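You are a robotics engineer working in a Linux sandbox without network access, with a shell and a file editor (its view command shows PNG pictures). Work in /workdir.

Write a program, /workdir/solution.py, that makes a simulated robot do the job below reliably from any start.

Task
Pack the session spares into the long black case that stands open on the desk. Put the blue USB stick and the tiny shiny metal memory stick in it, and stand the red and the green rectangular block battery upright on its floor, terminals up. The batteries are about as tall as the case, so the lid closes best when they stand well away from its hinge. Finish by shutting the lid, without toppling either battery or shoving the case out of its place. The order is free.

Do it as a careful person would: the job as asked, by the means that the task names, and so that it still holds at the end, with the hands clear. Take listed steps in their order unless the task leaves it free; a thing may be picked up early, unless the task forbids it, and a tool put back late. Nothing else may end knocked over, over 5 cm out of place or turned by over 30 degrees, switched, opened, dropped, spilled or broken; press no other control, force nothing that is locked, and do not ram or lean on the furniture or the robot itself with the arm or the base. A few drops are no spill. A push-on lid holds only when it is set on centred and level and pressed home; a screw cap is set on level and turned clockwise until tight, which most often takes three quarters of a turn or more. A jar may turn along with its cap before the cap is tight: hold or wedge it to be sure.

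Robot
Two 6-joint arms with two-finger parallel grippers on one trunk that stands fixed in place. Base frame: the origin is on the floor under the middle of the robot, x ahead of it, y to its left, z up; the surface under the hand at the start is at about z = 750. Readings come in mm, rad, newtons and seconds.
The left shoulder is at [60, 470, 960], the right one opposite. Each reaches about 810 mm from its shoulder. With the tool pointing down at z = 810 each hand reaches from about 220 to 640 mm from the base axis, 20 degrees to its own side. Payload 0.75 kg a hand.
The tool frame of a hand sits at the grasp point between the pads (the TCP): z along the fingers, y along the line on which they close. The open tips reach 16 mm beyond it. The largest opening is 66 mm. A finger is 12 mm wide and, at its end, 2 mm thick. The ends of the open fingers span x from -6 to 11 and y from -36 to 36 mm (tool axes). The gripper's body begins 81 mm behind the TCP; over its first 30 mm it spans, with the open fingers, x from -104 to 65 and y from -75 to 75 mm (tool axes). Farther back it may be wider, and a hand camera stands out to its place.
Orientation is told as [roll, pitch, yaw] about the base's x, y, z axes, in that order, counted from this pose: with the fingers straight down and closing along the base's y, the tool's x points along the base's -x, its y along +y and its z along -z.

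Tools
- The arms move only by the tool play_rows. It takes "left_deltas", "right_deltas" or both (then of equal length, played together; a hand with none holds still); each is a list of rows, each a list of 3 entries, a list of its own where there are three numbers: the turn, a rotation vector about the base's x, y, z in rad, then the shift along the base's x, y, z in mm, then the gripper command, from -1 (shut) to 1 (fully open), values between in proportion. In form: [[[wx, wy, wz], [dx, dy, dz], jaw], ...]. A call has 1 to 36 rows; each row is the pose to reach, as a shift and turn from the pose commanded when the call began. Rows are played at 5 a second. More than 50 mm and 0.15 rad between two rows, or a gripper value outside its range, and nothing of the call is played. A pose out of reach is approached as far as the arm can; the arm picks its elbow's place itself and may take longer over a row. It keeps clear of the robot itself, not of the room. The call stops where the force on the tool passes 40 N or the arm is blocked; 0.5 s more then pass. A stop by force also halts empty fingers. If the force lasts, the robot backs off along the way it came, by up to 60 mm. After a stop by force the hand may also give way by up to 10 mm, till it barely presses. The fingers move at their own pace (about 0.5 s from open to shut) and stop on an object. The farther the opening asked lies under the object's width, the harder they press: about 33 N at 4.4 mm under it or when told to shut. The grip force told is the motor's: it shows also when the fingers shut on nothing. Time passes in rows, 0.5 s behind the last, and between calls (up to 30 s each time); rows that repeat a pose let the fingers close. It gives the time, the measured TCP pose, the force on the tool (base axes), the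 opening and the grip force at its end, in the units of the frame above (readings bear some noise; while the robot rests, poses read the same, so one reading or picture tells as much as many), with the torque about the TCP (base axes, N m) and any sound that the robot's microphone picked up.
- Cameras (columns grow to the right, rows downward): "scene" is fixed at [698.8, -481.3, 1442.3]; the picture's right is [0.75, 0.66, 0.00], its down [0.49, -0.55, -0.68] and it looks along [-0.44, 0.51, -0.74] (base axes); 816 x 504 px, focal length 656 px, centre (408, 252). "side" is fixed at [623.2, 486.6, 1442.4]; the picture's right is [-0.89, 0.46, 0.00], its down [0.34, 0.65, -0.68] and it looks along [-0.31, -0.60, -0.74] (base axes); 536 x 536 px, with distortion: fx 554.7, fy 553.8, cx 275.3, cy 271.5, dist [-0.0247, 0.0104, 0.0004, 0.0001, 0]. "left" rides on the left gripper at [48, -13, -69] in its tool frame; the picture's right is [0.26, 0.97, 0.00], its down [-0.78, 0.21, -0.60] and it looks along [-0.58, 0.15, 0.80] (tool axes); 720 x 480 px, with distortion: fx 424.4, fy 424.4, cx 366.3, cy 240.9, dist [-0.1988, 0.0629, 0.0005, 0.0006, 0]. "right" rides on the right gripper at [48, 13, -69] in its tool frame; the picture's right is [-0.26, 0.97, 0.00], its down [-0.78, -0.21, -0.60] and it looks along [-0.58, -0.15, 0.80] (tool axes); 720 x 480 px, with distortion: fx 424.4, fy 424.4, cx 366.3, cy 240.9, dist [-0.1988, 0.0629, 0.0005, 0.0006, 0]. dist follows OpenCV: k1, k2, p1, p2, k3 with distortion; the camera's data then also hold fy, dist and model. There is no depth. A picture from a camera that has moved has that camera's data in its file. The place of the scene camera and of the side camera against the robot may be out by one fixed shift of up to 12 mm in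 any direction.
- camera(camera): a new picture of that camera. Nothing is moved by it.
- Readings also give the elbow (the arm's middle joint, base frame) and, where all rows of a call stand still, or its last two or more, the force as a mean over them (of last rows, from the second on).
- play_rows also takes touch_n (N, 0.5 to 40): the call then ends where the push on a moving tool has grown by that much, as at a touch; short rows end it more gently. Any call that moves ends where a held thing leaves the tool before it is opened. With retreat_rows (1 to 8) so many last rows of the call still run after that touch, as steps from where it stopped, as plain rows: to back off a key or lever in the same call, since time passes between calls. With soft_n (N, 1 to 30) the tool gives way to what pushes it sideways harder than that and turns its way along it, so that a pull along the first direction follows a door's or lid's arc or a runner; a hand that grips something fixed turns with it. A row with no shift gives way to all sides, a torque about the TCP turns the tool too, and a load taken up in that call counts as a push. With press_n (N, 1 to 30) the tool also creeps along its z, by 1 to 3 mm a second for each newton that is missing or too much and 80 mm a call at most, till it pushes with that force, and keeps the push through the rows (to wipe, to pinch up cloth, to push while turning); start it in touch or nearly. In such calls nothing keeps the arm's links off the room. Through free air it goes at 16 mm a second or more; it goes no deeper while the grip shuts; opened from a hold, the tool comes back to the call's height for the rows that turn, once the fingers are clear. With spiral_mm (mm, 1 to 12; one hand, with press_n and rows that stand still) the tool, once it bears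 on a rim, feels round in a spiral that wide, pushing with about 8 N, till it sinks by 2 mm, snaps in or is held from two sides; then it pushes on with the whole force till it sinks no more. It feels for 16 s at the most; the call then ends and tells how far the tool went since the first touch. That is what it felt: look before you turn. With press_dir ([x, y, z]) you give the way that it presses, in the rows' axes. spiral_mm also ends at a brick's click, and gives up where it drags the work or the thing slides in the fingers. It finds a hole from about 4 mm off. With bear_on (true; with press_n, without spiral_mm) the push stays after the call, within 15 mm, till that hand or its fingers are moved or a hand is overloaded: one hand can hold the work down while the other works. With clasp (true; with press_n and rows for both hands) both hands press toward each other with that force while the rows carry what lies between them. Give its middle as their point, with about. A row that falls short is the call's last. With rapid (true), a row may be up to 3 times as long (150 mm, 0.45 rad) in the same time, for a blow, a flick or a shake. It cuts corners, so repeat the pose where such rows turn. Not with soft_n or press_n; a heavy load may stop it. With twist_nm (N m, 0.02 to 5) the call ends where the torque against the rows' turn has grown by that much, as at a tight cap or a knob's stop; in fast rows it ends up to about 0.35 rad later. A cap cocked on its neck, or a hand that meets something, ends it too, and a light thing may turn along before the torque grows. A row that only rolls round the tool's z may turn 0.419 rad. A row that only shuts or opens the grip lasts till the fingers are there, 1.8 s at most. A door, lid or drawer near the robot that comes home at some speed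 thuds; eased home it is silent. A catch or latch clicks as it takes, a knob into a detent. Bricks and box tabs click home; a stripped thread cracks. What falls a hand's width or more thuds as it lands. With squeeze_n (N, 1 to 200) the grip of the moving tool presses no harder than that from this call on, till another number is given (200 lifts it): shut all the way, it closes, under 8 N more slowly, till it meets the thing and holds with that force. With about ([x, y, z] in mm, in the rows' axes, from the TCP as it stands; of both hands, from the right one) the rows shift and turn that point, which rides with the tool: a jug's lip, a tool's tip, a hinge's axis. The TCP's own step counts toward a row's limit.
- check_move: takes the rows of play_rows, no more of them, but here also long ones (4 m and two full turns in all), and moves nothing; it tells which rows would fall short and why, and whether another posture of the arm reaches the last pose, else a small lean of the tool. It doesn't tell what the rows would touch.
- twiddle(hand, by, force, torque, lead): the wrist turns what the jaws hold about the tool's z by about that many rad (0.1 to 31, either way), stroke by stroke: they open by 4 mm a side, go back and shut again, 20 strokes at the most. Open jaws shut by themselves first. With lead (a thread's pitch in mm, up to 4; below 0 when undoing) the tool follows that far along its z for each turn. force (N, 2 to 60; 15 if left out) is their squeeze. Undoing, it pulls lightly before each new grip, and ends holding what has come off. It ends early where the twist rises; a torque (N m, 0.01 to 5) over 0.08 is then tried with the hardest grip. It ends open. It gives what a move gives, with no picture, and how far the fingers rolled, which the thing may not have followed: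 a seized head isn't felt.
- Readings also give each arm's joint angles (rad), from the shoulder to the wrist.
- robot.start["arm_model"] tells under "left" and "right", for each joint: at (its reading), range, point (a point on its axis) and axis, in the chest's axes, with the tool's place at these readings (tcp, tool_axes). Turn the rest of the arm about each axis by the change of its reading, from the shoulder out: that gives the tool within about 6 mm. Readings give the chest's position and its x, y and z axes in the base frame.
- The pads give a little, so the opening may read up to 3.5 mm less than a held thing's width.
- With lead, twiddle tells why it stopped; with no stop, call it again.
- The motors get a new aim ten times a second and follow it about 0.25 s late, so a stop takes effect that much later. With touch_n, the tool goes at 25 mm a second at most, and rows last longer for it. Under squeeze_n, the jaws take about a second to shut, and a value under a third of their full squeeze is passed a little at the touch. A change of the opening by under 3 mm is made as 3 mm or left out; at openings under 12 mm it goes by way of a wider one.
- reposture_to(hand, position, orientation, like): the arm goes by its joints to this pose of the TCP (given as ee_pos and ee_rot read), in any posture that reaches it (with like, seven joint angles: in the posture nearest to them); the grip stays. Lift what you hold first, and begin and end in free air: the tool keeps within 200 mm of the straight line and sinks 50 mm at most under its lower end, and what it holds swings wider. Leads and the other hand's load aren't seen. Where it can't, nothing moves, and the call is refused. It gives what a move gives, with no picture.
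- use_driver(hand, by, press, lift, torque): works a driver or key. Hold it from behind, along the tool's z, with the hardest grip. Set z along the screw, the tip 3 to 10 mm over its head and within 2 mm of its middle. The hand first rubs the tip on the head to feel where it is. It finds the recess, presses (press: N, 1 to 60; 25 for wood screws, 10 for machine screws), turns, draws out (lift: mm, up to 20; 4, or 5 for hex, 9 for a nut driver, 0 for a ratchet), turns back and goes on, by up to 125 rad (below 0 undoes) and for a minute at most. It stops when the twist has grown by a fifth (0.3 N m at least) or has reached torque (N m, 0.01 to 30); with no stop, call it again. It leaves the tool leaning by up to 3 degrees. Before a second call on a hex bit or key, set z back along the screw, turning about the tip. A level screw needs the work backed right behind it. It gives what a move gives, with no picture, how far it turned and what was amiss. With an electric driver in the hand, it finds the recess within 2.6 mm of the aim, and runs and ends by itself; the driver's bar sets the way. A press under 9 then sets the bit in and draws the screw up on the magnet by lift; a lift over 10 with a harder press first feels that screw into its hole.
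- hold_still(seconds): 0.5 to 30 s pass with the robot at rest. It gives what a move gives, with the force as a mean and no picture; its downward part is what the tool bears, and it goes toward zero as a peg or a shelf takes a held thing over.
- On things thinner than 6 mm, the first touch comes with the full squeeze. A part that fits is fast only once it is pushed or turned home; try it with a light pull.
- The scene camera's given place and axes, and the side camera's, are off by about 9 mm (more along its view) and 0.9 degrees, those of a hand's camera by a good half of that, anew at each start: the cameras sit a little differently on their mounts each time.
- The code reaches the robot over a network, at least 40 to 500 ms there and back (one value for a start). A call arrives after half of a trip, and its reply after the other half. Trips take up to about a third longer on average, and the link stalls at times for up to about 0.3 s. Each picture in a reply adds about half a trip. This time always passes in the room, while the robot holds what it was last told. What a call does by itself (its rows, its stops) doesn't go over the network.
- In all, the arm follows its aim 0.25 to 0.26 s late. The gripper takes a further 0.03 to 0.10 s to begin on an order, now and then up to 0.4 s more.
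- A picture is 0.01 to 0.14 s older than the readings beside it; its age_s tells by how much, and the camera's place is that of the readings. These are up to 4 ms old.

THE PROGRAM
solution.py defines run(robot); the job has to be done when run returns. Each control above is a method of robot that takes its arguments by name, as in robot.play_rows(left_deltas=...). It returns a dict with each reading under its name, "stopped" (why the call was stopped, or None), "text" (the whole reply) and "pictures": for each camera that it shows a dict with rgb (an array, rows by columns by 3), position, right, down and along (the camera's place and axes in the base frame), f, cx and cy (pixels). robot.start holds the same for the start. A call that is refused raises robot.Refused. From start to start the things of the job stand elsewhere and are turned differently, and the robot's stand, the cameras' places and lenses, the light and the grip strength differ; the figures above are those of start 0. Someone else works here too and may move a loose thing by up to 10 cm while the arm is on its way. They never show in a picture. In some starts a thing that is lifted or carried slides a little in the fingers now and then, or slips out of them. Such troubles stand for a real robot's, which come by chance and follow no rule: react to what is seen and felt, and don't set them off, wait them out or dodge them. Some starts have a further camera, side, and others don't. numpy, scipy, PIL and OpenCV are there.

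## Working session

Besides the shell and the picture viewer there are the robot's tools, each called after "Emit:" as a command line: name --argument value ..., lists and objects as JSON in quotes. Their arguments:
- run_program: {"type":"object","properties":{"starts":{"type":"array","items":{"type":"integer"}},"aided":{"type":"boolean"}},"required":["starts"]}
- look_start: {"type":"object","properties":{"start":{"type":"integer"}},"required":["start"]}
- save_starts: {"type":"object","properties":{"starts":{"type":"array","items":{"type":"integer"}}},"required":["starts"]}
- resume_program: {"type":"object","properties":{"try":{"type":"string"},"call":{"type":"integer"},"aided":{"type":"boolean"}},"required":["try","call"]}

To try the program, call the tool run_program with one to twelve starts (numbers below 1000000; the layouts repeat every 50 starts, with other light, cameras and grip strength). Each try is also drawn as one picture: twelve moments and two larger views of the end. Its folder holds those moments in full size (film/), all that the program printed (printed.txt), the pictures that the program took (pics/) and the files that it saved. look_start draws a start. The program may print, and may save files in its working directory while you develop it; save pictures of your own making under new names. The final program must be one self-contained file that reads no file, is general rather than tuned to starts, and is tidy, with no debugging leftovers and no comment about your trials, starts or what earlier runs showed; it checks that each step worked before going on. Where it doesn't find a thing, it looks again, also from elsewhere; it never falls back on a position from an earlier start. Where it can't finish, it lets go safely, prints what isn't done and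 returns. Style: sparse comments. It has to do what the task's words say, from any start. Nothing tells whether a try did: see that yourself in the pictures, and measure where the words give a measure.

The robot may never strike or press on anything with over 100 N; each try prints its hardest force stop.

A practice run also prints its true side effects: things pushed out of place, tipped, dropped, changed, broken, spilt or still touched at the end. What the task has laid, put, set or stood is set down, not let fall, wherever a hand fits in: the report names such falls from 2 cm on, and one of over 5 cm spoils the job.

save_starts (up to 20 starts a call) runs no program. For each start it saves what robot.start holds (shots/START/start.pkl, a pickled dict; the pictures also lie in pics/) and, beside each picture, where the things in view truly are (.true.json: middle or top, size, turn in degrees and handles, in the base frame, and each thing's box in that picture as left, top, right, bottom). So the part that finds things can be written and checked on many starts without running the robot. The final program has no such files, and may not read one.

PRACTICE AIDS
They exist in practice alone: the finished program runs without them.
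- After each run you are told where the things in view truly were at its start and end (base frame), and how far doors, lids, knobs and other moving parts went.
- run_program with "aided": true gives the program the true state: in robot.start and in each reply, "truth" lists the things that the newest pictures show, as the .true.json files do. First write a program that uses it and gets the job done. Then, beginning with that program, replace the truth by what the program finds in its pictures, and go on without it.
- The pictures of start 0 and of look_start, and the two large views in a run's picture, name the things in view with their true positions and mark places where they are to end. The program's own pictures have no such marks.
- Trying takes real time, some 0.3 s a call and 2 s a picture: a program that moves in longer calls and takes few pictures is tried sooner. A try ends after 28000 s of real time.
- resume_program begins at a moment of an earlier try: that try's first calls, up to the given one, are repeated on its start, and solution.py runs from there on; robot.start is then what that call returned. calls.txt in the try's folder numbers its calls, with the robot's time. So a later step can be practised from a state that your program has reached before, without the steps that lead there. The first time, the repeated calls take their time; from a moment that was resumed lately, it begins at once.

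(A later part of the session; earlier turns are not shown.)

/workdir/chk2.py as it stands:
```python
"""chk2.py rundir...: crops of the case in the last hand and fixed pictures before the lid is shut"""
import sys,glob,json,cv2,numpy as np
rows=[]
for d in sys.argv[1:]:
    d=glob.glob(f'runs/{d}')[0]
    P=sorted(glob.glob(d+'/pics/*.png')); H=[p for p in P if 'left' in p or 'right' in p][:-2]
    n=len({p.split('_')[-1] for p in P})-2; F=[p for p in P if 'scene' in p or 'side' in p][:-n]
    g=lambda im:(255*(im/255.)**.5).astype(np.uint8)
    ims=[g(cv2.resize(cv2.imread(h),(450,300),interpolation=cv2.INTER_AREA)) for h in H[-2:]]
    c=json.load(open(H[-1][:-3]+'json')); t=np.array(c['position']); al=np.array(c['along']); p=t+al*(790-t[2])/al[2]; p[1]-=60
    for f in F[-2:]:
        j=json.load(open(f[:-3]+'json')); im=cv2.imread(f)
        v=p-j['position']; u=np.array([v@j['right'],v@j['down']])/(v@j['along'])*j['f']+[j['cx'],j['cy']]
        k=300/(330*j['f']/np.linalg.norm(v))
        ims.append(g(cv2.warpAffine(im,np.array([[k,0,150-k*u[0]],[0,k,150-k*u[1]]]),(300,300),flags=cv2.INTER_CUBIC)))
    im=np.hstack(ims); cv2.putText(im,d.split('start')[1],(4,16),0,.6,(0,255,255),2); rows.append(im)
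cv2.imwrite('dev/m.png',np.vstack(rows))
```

View /workdir/dev/m.png

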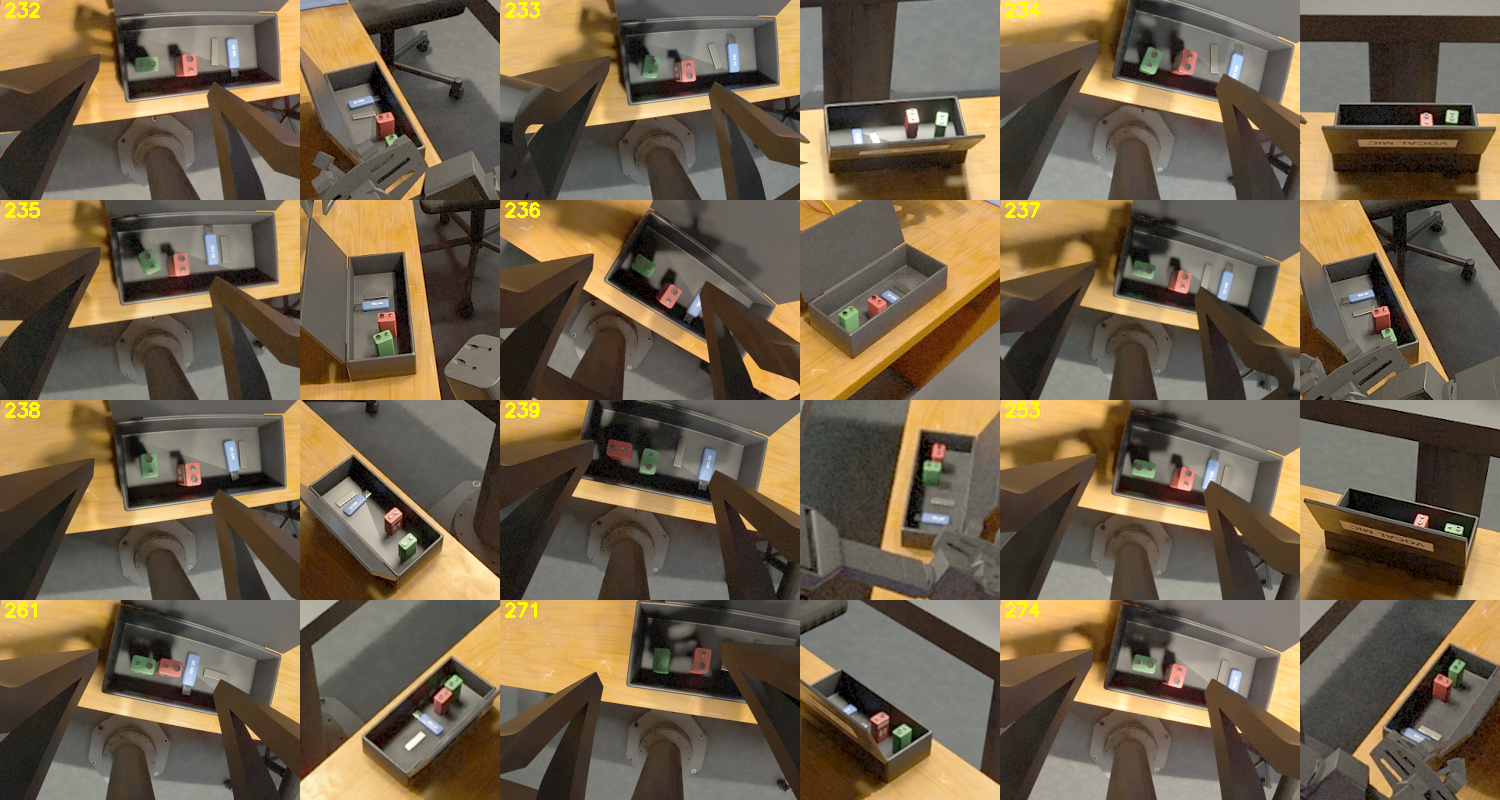

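Emit:
run_program --starts '[40,41,42,43,44,45,46,47,48,49]'

```text
start 40: the program ran to its end; ended at 287 s after 126 calls; force stops 0; side effects: none; picture: runs/040_start40/film.png
truly, at the start (base frame, mm): usb stick middle [331.0, -331.0, 754.0], turned -31.0 degrees; microphone case inside top [380.0, -50.0, 755.0], turned -90.0 degrees; memory stick middle [340.0, -253.0, 752.0], turned -86.0 degrees; block battery middle [318.0, 87.0, 774.0], turned 18.0 degrees; block battery middle [455.0, 87.0, 774.0], turned -152.0 degrees; microphone case lid middle [455.0, -50.0, 848.0], turned to 115.0 degrees (shut 0.0, open 115.0); microphone case middle [380.0, -50.0, 776.0], turned -90.0 degrees; percussion shaker middle [615.0, 135.0, 805.0], turned -90.0 degrees; touch stylus middle [590.0, -1.0, 754.0], turned -85.0 degrees; cassette middle [605.0, 240.0, 755.0], turned -96.0 degrees; green patch lead middle [699.0, -316.0, 771.0]; yellow patch lead middle [680.0, -214.0, 769.0]; microfibre cloth middle [470.0, -599.0, 753.0], its own corners [[305.0, -430.0, 753.0], [303.0, -753.0, 754.0], [626.0, -761.0, 753.0], [628.0, -438.0, 755.0]], 100% lying open; screen cleaning pad middle [685.0, 20.0, 764.0], turned -98.0 degrees; headphone lead middle [724.0, -402.0, 786.0]; red patch lead middle [688.0, -137.0, 769.0]
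truly, at the end (base frame, mm): microphone case lid middle [380.0, -47.0, 806.0], turned to 1.1 degrees (shut 0.0, open 115.0); microfibre cloth middle [470.0, -599.0, 753.0], its own corners [[305.0, -430.0, 753.0], [303.0, -753.0, 754.0], [626.0, -761.0, 753.0], [628.0, -438.0, 755.0]], 100% lying open; cassette middle [620.0, 370.0, 755.0], turned -86.0 degrees; mug middle [625.0, 520.0, 797.0], turned 50.0 degrees; cassette middle [605.0, 240.0, 755.0], turned -96.0 degrees; microphone case middle [382.0, -47.0, 776.0], turned -89.0 degrees; lid middle [630.0, 640.0, 960.0], turned -90.0 degrees; percussion shaker middle [615.0, 135.0, 805.0], turned -90.0 degrees; water bottle middle [630.0, 640.0, 856.0], turned -90.0 degrees; green patch lead middle [699.0, -316.0, 771.0]; tape play key middle [722.0, 370.0, 795.0], slid to -0.0 (shut 0.0, open 4.0); tape rewind key middle [722.0, 414.0, 795.0], slid to -0.0 (shut 0.0, open 4.0); tape stop key middle [722.0, 326.0, 795.0], slid to -0.0 (shut 0.0, open 4.0)
truly, parts that move: microphone case lid turns from 0 (shut) to 115 (open) degrees: 115 at the start, 1.1 to 115 on the way, 1.1 at the end; tape stop key slides from 0 (shut) to 4 (open) mm: -0 at the start, -0 to -0 on the way, -0 at the end; tape play key slides from 0 (shut) to 4 (open) mm: -0 at the start, -0 to -0 on the way, -0 at the end; tape rewind key slides from 0 (shut) to 4 (open) mm: -0 at the start, -0 to -0 on the way, -0 at the end

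start 41: the program ran to its end; ended at 273 s after 121 calls; force stops 0; side effects: none; picture: runs/040_start41/film.png
truly, at the start (base frame, mm): usb stick middle [378.0, -322.0, 754.0], turned -29.0 degrees; microphone case inside top [430.0, 0.0, 755.0], turned -90.0 degrees; memory stick middle [586.0, -182.0, 752.0], turned -89.0 degrees; block battery middle [361.0, 161.0, 774.0], turned -167.0 degrees; block battery middle [456.0, 222.0, 774.0], turned -71.0 degrees; microphone case lid middle [505.0, 0.0, 848.0], turned to 115.0 degrees (shut 0.0, open 115.0); microphone case middle [430.0, 0.0, 776.0], turned -90.0 degrees; percussion shaker middle [665.0, 185.0, 805.0], turned -90.0 degrees; touch stylus middle [640.0, 50.0, 754.0], turned -85.0 degrees; cassette middle [655.0, 290.0, 755.0], turned -96.0 degrees; yellow patch lead middle [730.0, -164.0, 769.0]
truly, at the end (base frame, mm): microphone case lid middle [429.0, 1.0, 806.0], turned to 1.1 degrees (shut 0.0, open 115.0); microfibre cloth middle [521.0, -549.0, 753.0], its own corners [[355.0, -379.0, 753.0], [353.0, -703.0, 754.0], [676.0, -711.0, 753.0], [678.0, -388.0, 755.0]], 100% lying open; cassette middle [655.0, 290.0, 755.0], turned -96.0 degrees; cassette middle [670.0, 420.0, 755.0], turned -86.0 degrees; mug middle [675.0, 570.0, 797.0], turned 50.0 degrees; percussion shaker middle [665.0, 185.0, 805.0], turned -90.0 degrees; microphone case middle [430.0, 1.0, 776.0], turned -90.0 degrees
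truly, parts that move: microphone case lid turns from 0 (shut) to 115 (open) degrees: 115 at the start, 1.1 to 115 on the way, 1.1 at the end

start 42: the program ran to its end; ended at 422 s after 178 calls; force stops 0; side effects: none; picture: runs/040_start42/film.png
truly, at the start (base frame, mm): usb stick middle [420.0, -347.0, 754.0], turned -65.0 degrees; microphone case inside top [480.0, -50.0, 755.0], turned -90.0 degrees; memory stick middle [667.0, -324.0, 752.0], turned 23.0 degrees; block battery middle [472.0, 169.0, 774.0], turned -89.0 degrees; block battery middle [524.0, 98.0, 774.0], turned -18.0 degrees; microphone case lid middle [555.0, -50.0, 848.0], turned to 115.0 degrees (shut 0.0, open 115.0); microphone case middle [480.0, -50.0, 776.0], turned -90.0 degrees
truly, at the end (base frame, mm): microphone case lid middle [478.0, -50.0, 806.0], turned to 1.1 degrees (shut 0.0, open 115.0); microfibre cloth middle [570.0, -599.0, 753.0], its own corners [[405.0, -430.0, 753.0], [403.0, -753.0, 754.0], [726.0, -761.0, 753.0], [728.0, -438.0, 755.0]], 100% lying open; microphone case middle [480.0, -50.0, 776.0], turned -90.0 degrees
truly, parts that move: microphone case lid turns from 0 (shut) to 115 (open) degrees: 115 at the start, 1.1 to 115 on the way, 1.1 at the end; tape stop key slides from 0 (shut) to 4 (open) mm: -0 at the start, -0 to -0 on the way, -0 at the end; tape play key slides from 0 (shut) to 4 (open) mm: -0 at the start, -0 to -0 on the way, -0 at the end; tape rewind key slides from 0 (shut) to 4 (open) mm: -0 at the start, -0 to -0 on the way, -0 at the end; headphone level knob turns from 0 (shut) to 270 (open) degrees: 0 at the start, 0 to 0 on the way, 0 at the end
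Starting over: stopped in row 8 (left hand): the held thing left the tool; the commanded pose is now the measured one

start 43: the program ran to its end; ended at 422 s after 176 calls; force stops 0; side effects: none; picture: runs/040_start43/film.png
truly, at the start (base frame, mm): usb stick middle [473.0, -340.0, 754.0], turned 132.0 degrees; microphone case inside top [430.0, 0.0, 755.0], turned -90.0 degrees; memory stick middle [515.0, -271.0, 752.0], turned -34.0 degrees; block battery middle [400.0, 216.0, 774.0], turned -87.0 degrees; block battery middle [601.0, 184.0, 774.0], turned 165.0 degrees; microphone case lid middle [505.0, 0.0, 848.0], turned to 115.0 degrees (shut 0.0, open 115.0); microphone case middle [430.0, 0.0, 776.0], turned -90.0 degrees; percussion shaker middle [665.0, 185.0, 805.0], turned -90.0 degrees; touch stylus middle [640.0, 49.0, 754.0], turned -85.0 degrees; cassette middle [655.0, 290.0, 755.0], turned -96.0 degrees
truly, at the end (base frame, mm): microphone case lid middle [429.0, 1.0, 806.0], turned to 1.1 degrees (shut 0.0, open 115.0); microfibre cloth middle [520.0, -549.0, 753.0], its own corners [[355.0, -380.0, 753.0], [353.0, -703.0, 754.0], [676.0, -711.0, 753.0], [678.0, -388.0, 755.0]], 100% lying open; cassette middle [655.0, 290.0, 755.0], turned -96.0 degrees; mug middle [675.0, 570.0, 797.0], turned 50.0 degrees; percussion shaker middle [665.0, 185.0, 805.0], turned -90.0 degrees; microphone case middle [431.0, 1.0, 776.0], turned -90.0 degrees
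truly, parts that move: microphone case lid turns from 0 (shut) to 115 (open) degrees: 115 at the start, 1 to 115 on the way, 1.1 at the end; tape stop key slides from 0 (shut) to 4 (open) mm: -0 at the start, -0 to -0 on the way, -0 at the end
Starting over: stopped in row 11 (left hand): the held thing left the tool; the commanded pose is now the measured one

start 44: the program ran to its end; ended at 346 s after 142 calls; force stops 0; side effects: none; picture: runs/040_start44/film.png
truly, at the start (base frame, mm): usb stick middle [416.0, -180.0, 754.0], turned 148.0 degrees; microphone case inside top [430.0, 0.0, 755.0], turned -90.0 degrees; memory stick middle [599.0, -92.0, 752.0], turned 9.0 degrees; block battery middle [481.0, 207.0, 774.0], turned 24.0 degrees; block battery middle [581.0, 120.0, 774.0], turned 67.0 degrees; microphone case lid middle [505.0, 0.0, 848.0], turned to 115.0 degrees (shut 0.0, open 115.0); microphone case middle [430.0, 0.0, 776.0], turned -90.0 degrees; percussion shaker middle [665.0, 185.0, 805.0], turned -90.0 degrees
truly, at the end (base frame, mm): microphone case lid middle [430.0, 0.0, 806.0], turned to 1.2 degrees (shut 0.0, open 115.0); microfibre cloth middle [520.0, -549.0, 753.0], its own corners [[355.0, -380.0, 753.0], [353.0, -703.0, 754.0], [676.0, -711.0, 753.0], [678.0, -388.0, 755.0]], 100% lying open; cassette middle [655.0, 290.0, 755.0], turned -96.0 degrees; cassette middle [670.0, 420.0, 755.0], turned -86.0 degrees; mug middle [675.0, 570.0, 797.0], turned 50.0 degrees; percussion shaker middle [665.0, 185.0, 805.0], turned -90.0 degrees; microphone case middle [432.0, 0.0, 776.0], turned -90.0 degrees
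truly, parts that move: microphone case lid turns from 0 (shut) to 115 (open) degrees: 115 at the start, 1.1 to 115 on the way, 1.2 at the end; headphone level knob turns from 0 (shut) to 270 (open) degrees: 0 at the start, 0 to 0 on the way, 0 at the end

start 45: the program ran to its end; ended at 294 s after 119 calls; force stops 0; side effects: none; picture: runs/040_start45/film.png
truly, at the start (base frame, mm): usb stick middle [454.0, -305.0, 754.0], turned -140.0 degrees; microphone case inside top [380.0, 0.0, 755.0], turned -90.0 degrees; memory stick middle [439.0, -140.0, 752.0], turned 148.0 degrees; block battery middle [350.0, 167.0, 774.0], turned 87.0 degrees; block battery middle [402.0, 139.0, 774.0], turned -24.0 degrees; microphone case lid middle [455.0, 0.0, 848.0], turned to 115.0 degrees (shut 0.0, open 115.0); microphone case middle [380.0, 0.0, 776.0], turned -90.0 degrees; percussion shaker middle [615.0, 185.0, 805.0], turned -90.0 degrees; touch stylus middle [590.0, 49.0, 754.0], turned -85.0 degrees; cassette middle [605.0, 290.0, 755.0], turned -96.0 degrees; yellow patch lead middle [680.0, -164.0, 769.0]; red patch lead middle [688.0, -87.0, 769.0]; green patch lead middle [699.0, -266.0, 771.0]; screen cleaning pad middle [685.0, 70.0, 764.0], turned -98.0 degrees
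truly, at the end (base frame, mm): microphone case lid middle [379.0, 1.0, 806.0], turned to 1.3 degrees (shut 0.0, open 115.0); microfibre cloth middle [470.0, -549.0, 753.0], its own corners [[305.0, -380.0, 753.0], [303.0, -703.0, 754.0], [626.0, -711.0, 753.0], [628.0, -388.0, 755.0]], 100% lying open; cassette middle [605.0, 290.0, 755.0], turned -96.0 degrees; percussion shaker middle [615.0, 185.0, 805.0], turned -90.0 degrees; mug middle [625.0, 570.0, 797.0], turned 50.0 degrees; microphone case middle [381.0, 1.0, 776.0], turned -90.0 degrees; tape play key middle [722.0, 420.0, 795.0], slid to -0.0 (shut 0.0, open 4.0); rechargeable battery middle [700.0, 300.0, 761.0], turned 0.0 degrees; green patch lead middle [699.0, -266.0, 771.0]; headphone lead middle [724.0, -352.0, 786.0]; rechargeable battery middle [700.0, 268.0, 761.0], turned 0.0 degrees
truly, parts that move: microphone case lid turns from 0 (shut) to 115 (open) degrees: 115 at the start, 1.1 to 115 on the way, 1.3 at the end; tape play key slides from 0 (shut) to 4 (open) mm: -0 at the start, -0 to -0 on the way, -0 at the end

start 46: the program ran to its end; ended at 408 s after 182 calls; force stops 0; side effects: none; picture: runs/040_start46/film.png
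truly, at the start (base frame, mm): usb stick middle [399.0, -369.0, 754.0], turned -43.0 degrees; microphone case inside top [430.0, -50.0, 755.0], turned -90.0 degrees; memory stick middle [544.0, -229.0, 752.0], turned 18.0 degrees; block battery middle [462.0, 91.0, 774.0], turned 148.0 degrees; block battery middle [618.0, 102.0, 774.0], turned -1.0 degrees; microphone case lid middle [505.0, -50.0, 848.0], turned to 115.0 degrees (shut 0.0, open 115.0); microphone case middle [430.0, -50.0, 776.0], turned -90.0 degrees
truly, at the end (base frame, mm): microphone case lid middle [428.0, -50.0, 806.0], turned to 1.0 degrees (shut 0.0, open 115.0); microfibre cloth middle [520.0, -599.0, 753.0], its own corners [[355.0, -430.0, 753.0], [353.0, -753.0, 754.0], [676.0, -761.0, 753.0], [678.0, -438.0, 755.0]], 100% lying open; microphone case middle [430.0, -50.0, 776.0], turned -90.0 degrees; cassette middle [670.0, 370.0, 755.0], turned -86.0 degrees; mug middle [675.0, 520.0, 797.0], turned 50.0 degrees; cassette middle [655.0, 240.0, 755.0], turned -96.0 degrees
truly, parts that move: microphone case lid turns from 0 (shut) to 115 (open) degrees: 115 at the start, 1 to 115 on the way, 1 at the end
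Starting over: the green battery is out of reach
Starting over: the red battery does not stand where it was put

start 47: the program ran to its end; ended at 279 s after 116 calls; force stops 0; side effects: none; picture: runs/040_start47/film.png
truly, at the start (base frame, mm): usb stick middle [481.0, -244.0, 754.0], turned 110.0 degrees; microphone case inside top [430.0, 0.0, 755.0], turned -90.0 degrees; memory stick middle [519.0, -328.0, 752.0], turned 173.0 degrees; block battery middle [472.0, 226.0, 774.0], turned 65.0 degrees; block battery middle [559.0, 246.0, 774.0], turned 25.0 degrees; microphone case lid middle [505.0, 0.0, 848.0], turned to 115.0 degrees (shut 0.0, open 115.0); microphone case middle [430.0, 0.0, 776.0], turned -90.0 degrees; percussion shaker middle [665.0, 185.0, 805.0], turned -90.0 degrees; touch stylus middle [640.0, 50.0, 754.0], turned -85.0 degrees; cassette middle [655.0, 290.0, 755.0], turned -96.0 degrees
truly, at the end (base frame, mm): microphone case lid middle [428.0, 2.0, 806.0], turned to 1.1 degrees (shut 0.0, open 115.0); microfibre cloth middle [521.0, -549.0, 753.0], its own corners [[355.0, -379.0, 753.0], [353.0, -703.0, 754.0], [676.0, -711.0, 753.0], [678.0, -388.0, 755.0]], 100% lying open; cassette middle [655.0, 290.0, 755.0], turned -96.0 degrees; cassette middle [670.0, 420.0, 755.0], turned -86.0 degrees; percussion shaker middle [665.0, 185.0, 805.0], turned -90.0 degrees; mug middle [675.0, 570.0, 797.0], turned 50.0 degrees; microphone case middle [430.0, 2.0, 776.0], turned -90.0 degrees
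truly, parts that move: microphone case lid turns from 0 (shut) to 115 (open) degrees: 115 at the start, 1 to 115 on the way, 1.1 at the end; tape stop key slides from 0 (shut) to 4 (open) mm: -0 at the start, -0 to -0 on the way, -0 at the end

start 48: the program ran to its end; ended at 259 s after 121 calls; force stops 0; side effects: none; picture: runs/040_start48/film.png
truly, at the start (base frame, mm): usb stick middle [504.0, -248.0, 754.0], turned 114.0 degrees; microphone case inside top [430.0, 0.0, 755.0], turned -90.0 degrees; memory stick middle [473.0, -323.0, 752.0], turned -93.0 degrees; block battery middle [422.0, 244.0, 774.0], turned 9.0 degrees; block battery middle [524.0, 153.0, 774.0], turned 113.0 degrees; microphone case lid middle [505.0, 0.0, 848.0], turned to 115.0 degrees (shut 0.0, open 115.0); microphone case middle [430.0, 0.0, 776.0], turned -90.0 degrees
truly, at the end (base frame, mm): microphone case lid middle [428.0, 1.0, 806.0], turned to 1.1 degrees (shut 0.0, open 115.0); microfibre cloth middle [520.0, -549.0, 753.0], its own corners [[355.0, -380.0, 753.0], [353.0, -703.0, 754.0], [676.0, -711.0, 753.0], [678.0, -388.0, 755.0]], 100% lying open; cassette middle [655.0, 290.0, 755.0], turned -96.0 degrees; cassette middle [670.0, 420.0, 755.0], turned -86.0 degrees; percussion shaker middle [665.0, 185.0, 805.0], turned -90.0 degrees; mug middle [675.0, 570.0, 797.0], turned 50.0 degrees; microphone case middle [430.0, 1.0, 776.0], turned -90.0 degrees
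truly, parts that move: microphone case lid turns from 0 (shut) to 115 (open) degrees: 115 at the start, 1.1 to 115 on the way, 1.1 at the end

start 49: the program ran to its end; ended at 281 s after 124 calls; force stops 0; side effects: none; picture: runs/040_start49/film.png
truly, at the start (base frame, mm): usb stick middle [466.0, -341.0, 754.0], turned -158.0 degrees; microphone case inside top [480.0, 0.0, 755.0], turned -90.0 degrees; memory stick middle [465.0, -242.0, 752.0], turned 47.0 degrees; block battery middle [465.0, 207.0, 774.0], turned -116.0 degrees; block battery middle [625.0, 223.0, 774.0], turned 9.0 degrees; microphone case lid middle [555.0, 0.0, 848.0], turned to 115.0 degrees (shut 0.0, open 115.0); microphone case middle [480.0, 0.0, 776.0], turned -90.0 degrees; percussion shaker middle [715.0, 185.0, 805.0], turned -90.0 degrees; touch stylus middle [690.0, 50.0, 754.0], turned -85.0 degrees
truly, at the end (base frame, mm): microphone case lid middle [477.0, -3.0, 806.0], turned to 1.2 degrees (shut 0.0, open 115.0); microfibre cloth middle [571.0, -549.0, 753.0], its own corners [[405.0, -379.0, 753.0], [403.0, -703.0, 754.0], [726.0, -711.0, 753.0], [728.0, -388.0, 755.0]], 100% lying open
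truly, parts that move: microphone case lid turns from 0 (shut) to 115 (open) degrees: 115 at the start, 1.1 to 115 on the way, 1.2 at the end; tape stop key slides from 0 (shut) to 4 (open) mm: -0 at the start, -0 to -0 on the way, -0 at the end
```

```bash
cd /workdir && python chk.py 040 && cp dev/m.png dev/m40.png && python chk2.py 040_start46 040_start42 040_start43
```

```text
(no output)
```

View /workdir/dev/m40.png

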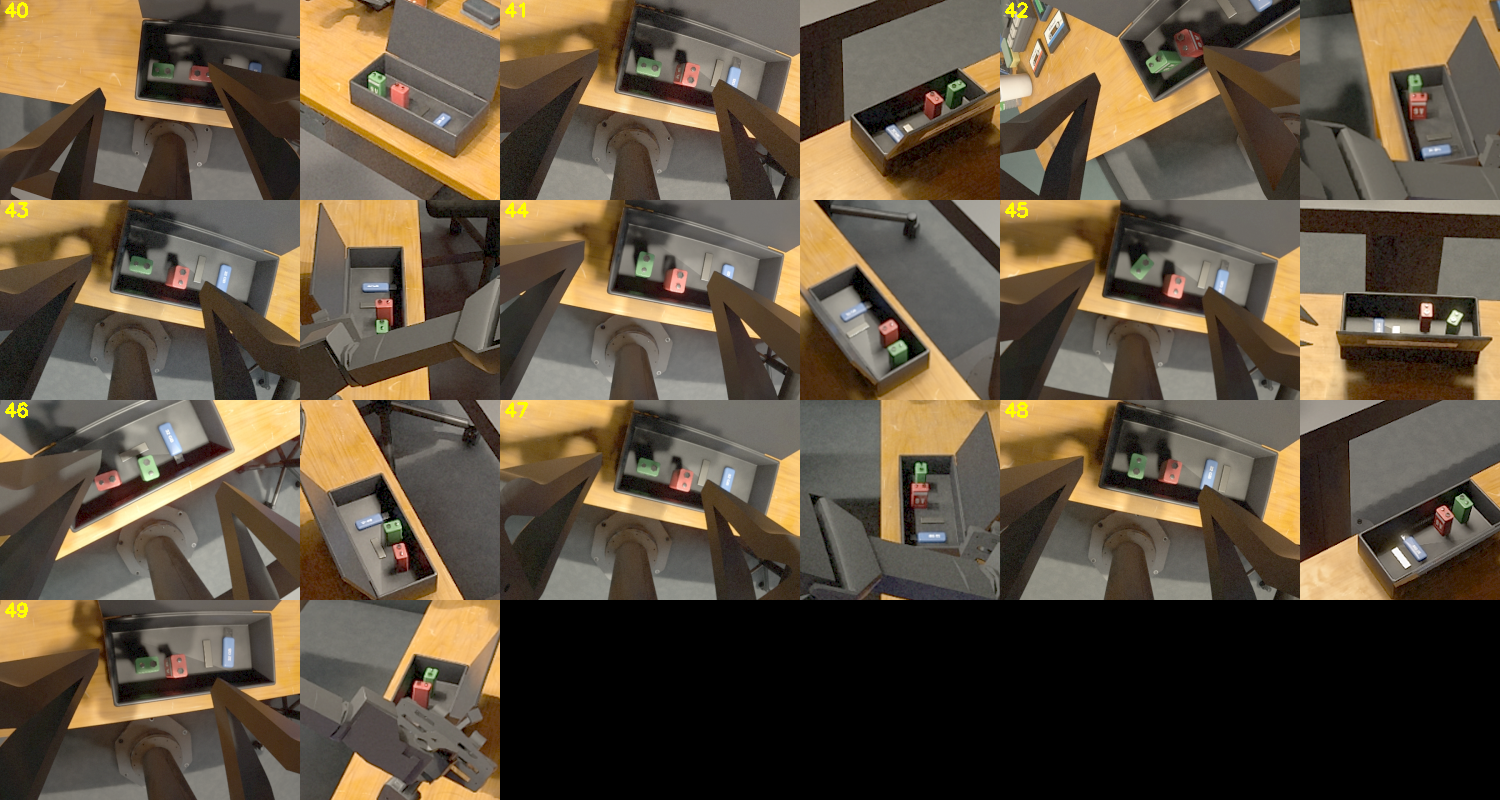

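View /workdir/runs/040_start46/film.png

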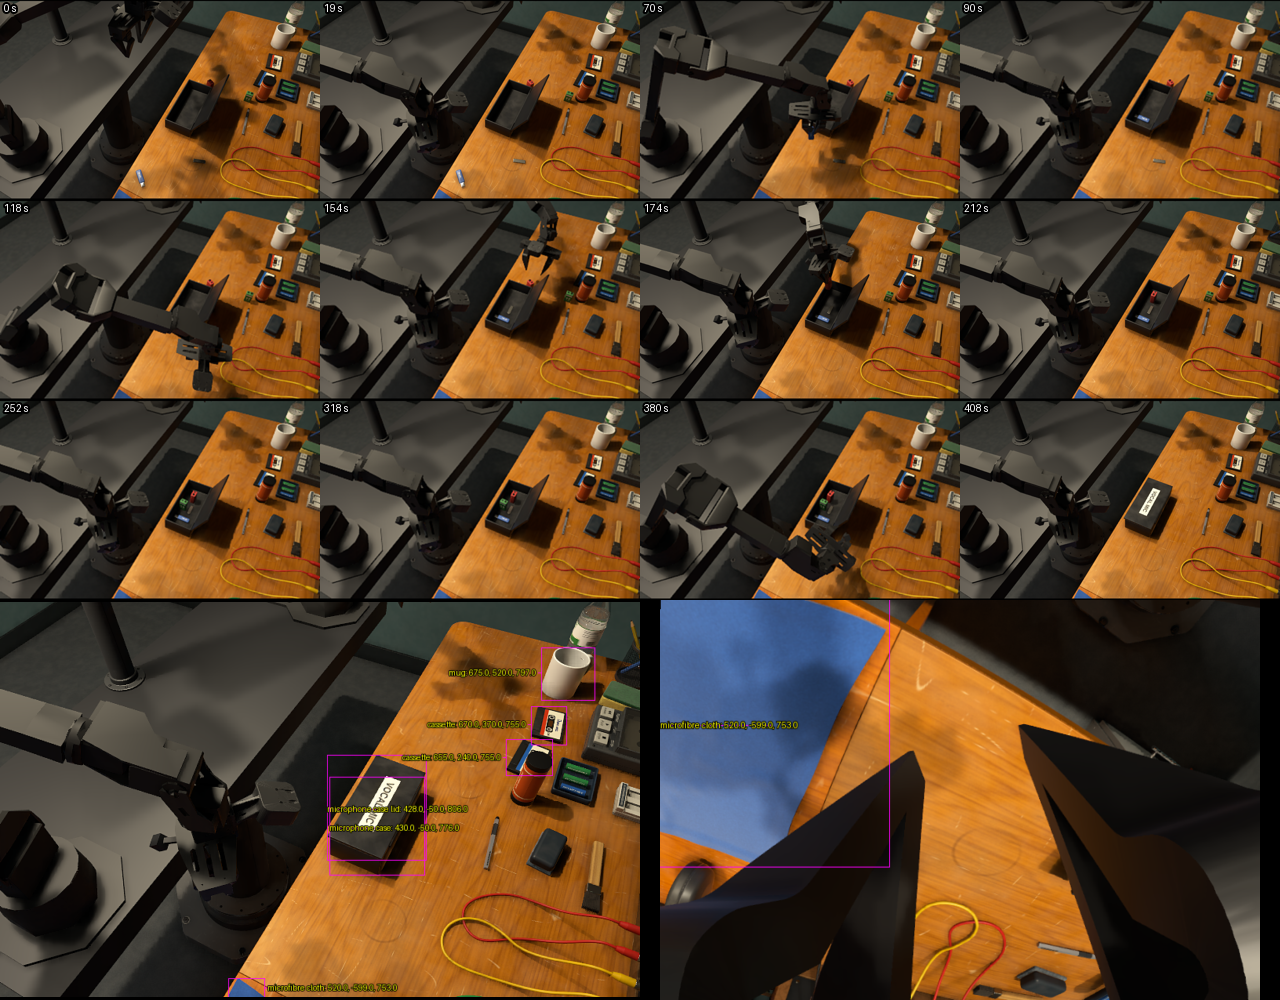

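```bash
cd /workdir && ls runs/040_start46/pics/*.png | xargs -n1 basename | tr '\n' ' ' | cut -c330-; echo; cat pq.py
```

```text
_left.png 082_left.png 091_scene.png 092_side.png 100_left.png 101_right.png 104_left.png 105_right.png 107_left.png 108_right.png 110_left.png 111_right.png 114_left.png 115_right.png 116_scene.png 117_side.png 119_left.png 123_left.png 130_scene.png 131_side.png 139_left.png 141_left.png 145_right.png 148_left.png 149_right.png 152_left.png 153_right.png 155_left.png 156_right.png 158_left.png 159_right.png 161_left.png 162_right.png 163_scene.png 164_side.png 166_right.png 168_right.png 172_left.png 175_left.png 184_scene.png 185_side.png 193_left.png 195_left.png 201_scene.png 202_side.png 211_left.png 212_right.png 213_scene.png 214_side.png 

import sys,glob,cv2,numpy as np
ims=[]
for a in sys.argv[2:]:
    run,idx=a.split(':')
    for i in idx.split(','):
        f=glob.glob(f'runs/{run}/pics/{int(i):03d}_*.png')[0]; im=cv2.resize(cv2.imread(f),(360,240),interpolation=cv2.INTER_AREA); im=(255*(im/255.)**.7).astype(np.uint8)
        cv2.putText(im,i,(4,14),0,.5,(0,255,255)); ims.append(im)
n=int(sys.argv[1])
while len(ims)%n: ims.append(ims[0]*0)
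cv2.imwrite('dev/m.png',np.vstack([np.hstack(ims[k:k+n]) for k in range(0,len(ims),n)]))
```

```bash
cd /workdir && python pq.py 4 040_start46:119,123,131,139,141,145,166,168,172,175,193,195
```

```text
(no output)
```

View /workdir/dev/m.png

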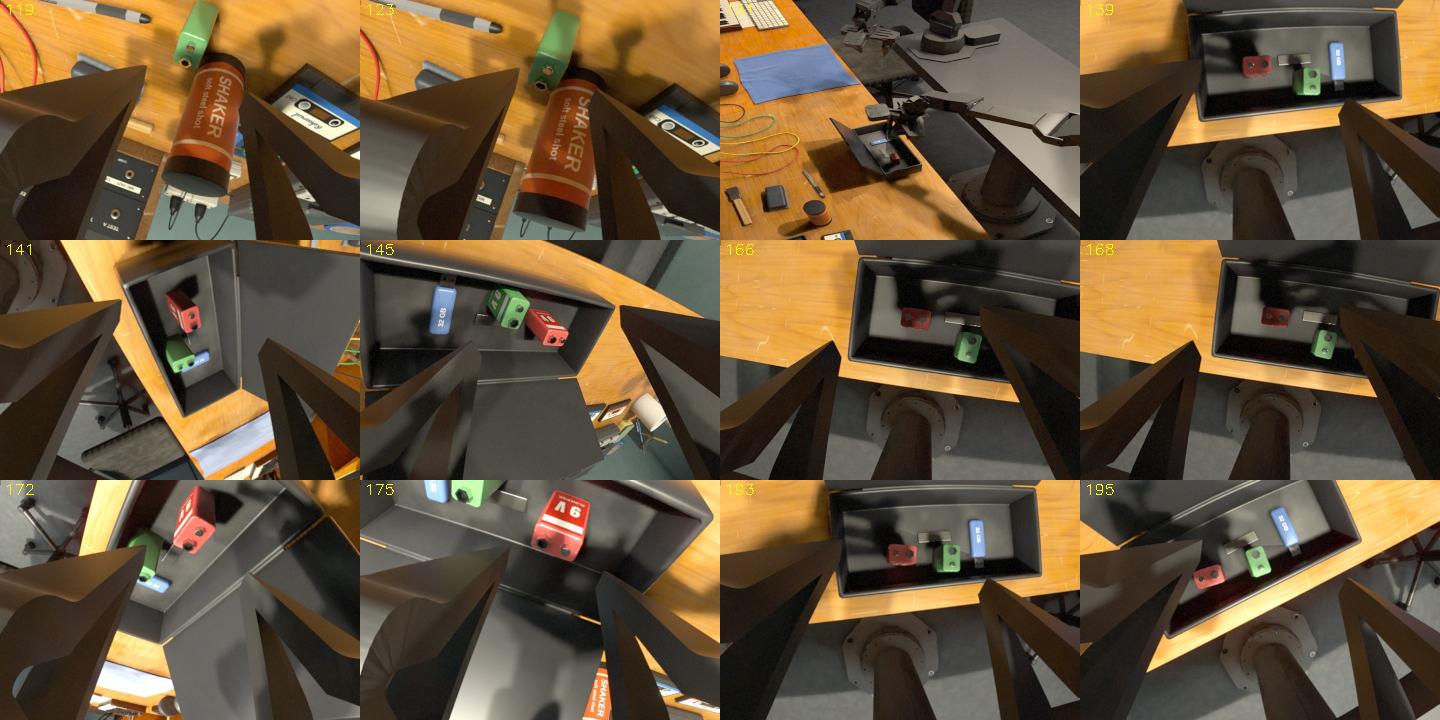

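```bash
cd /workdir && python - <<'E'
import cv2,json,numpy as np,glob
def crop(f,p,w=260,n=250):
    j=json.load(open(f[:-3]+'json')); im=cv2.imread(f); v=np.array(p)-j['position']
    u=np.array([v@j['right'],v@j['down']])/(v@j['along'])*j['f']+[j['cx'],j['cy']]; k=n/(w*j['f']/np.linalg.norm(v))
    b=cv2.warpAffine(im,np.array([[k,0,n/2-k*u[0]],[0,k,n/2-k*u[1]]]),(n,n),flags=cv2.INTER_CUBIC); b=(255*(b/255.)**.5).astype(np.uint8)
    cv2.putText(b,f.split('start')[1].replace('/pics/',' ')[:-4],(4,14),0,.5,(0,255,255)); return b
r1=[crop(glob.glob(f'runs/040_start46/pics/{i:03d}_*.png')[0],[430,-30,780]) for i in (117,131,164,116,130,163)]
rows=[np.hstack(r1)]
for s,p in((42,[480,80,770]),(43,[430,130,770])):
    F=sorted(glob.glob(f'runs/040_start{s}/pics/*scene.png'))[-7:-1]
    rows.append(np.hstack([crop(f,p,450) for f in F]))
cv2.imwrite('dev/m.png',np.vstack(rows))
E
```

```text
(no output)
```

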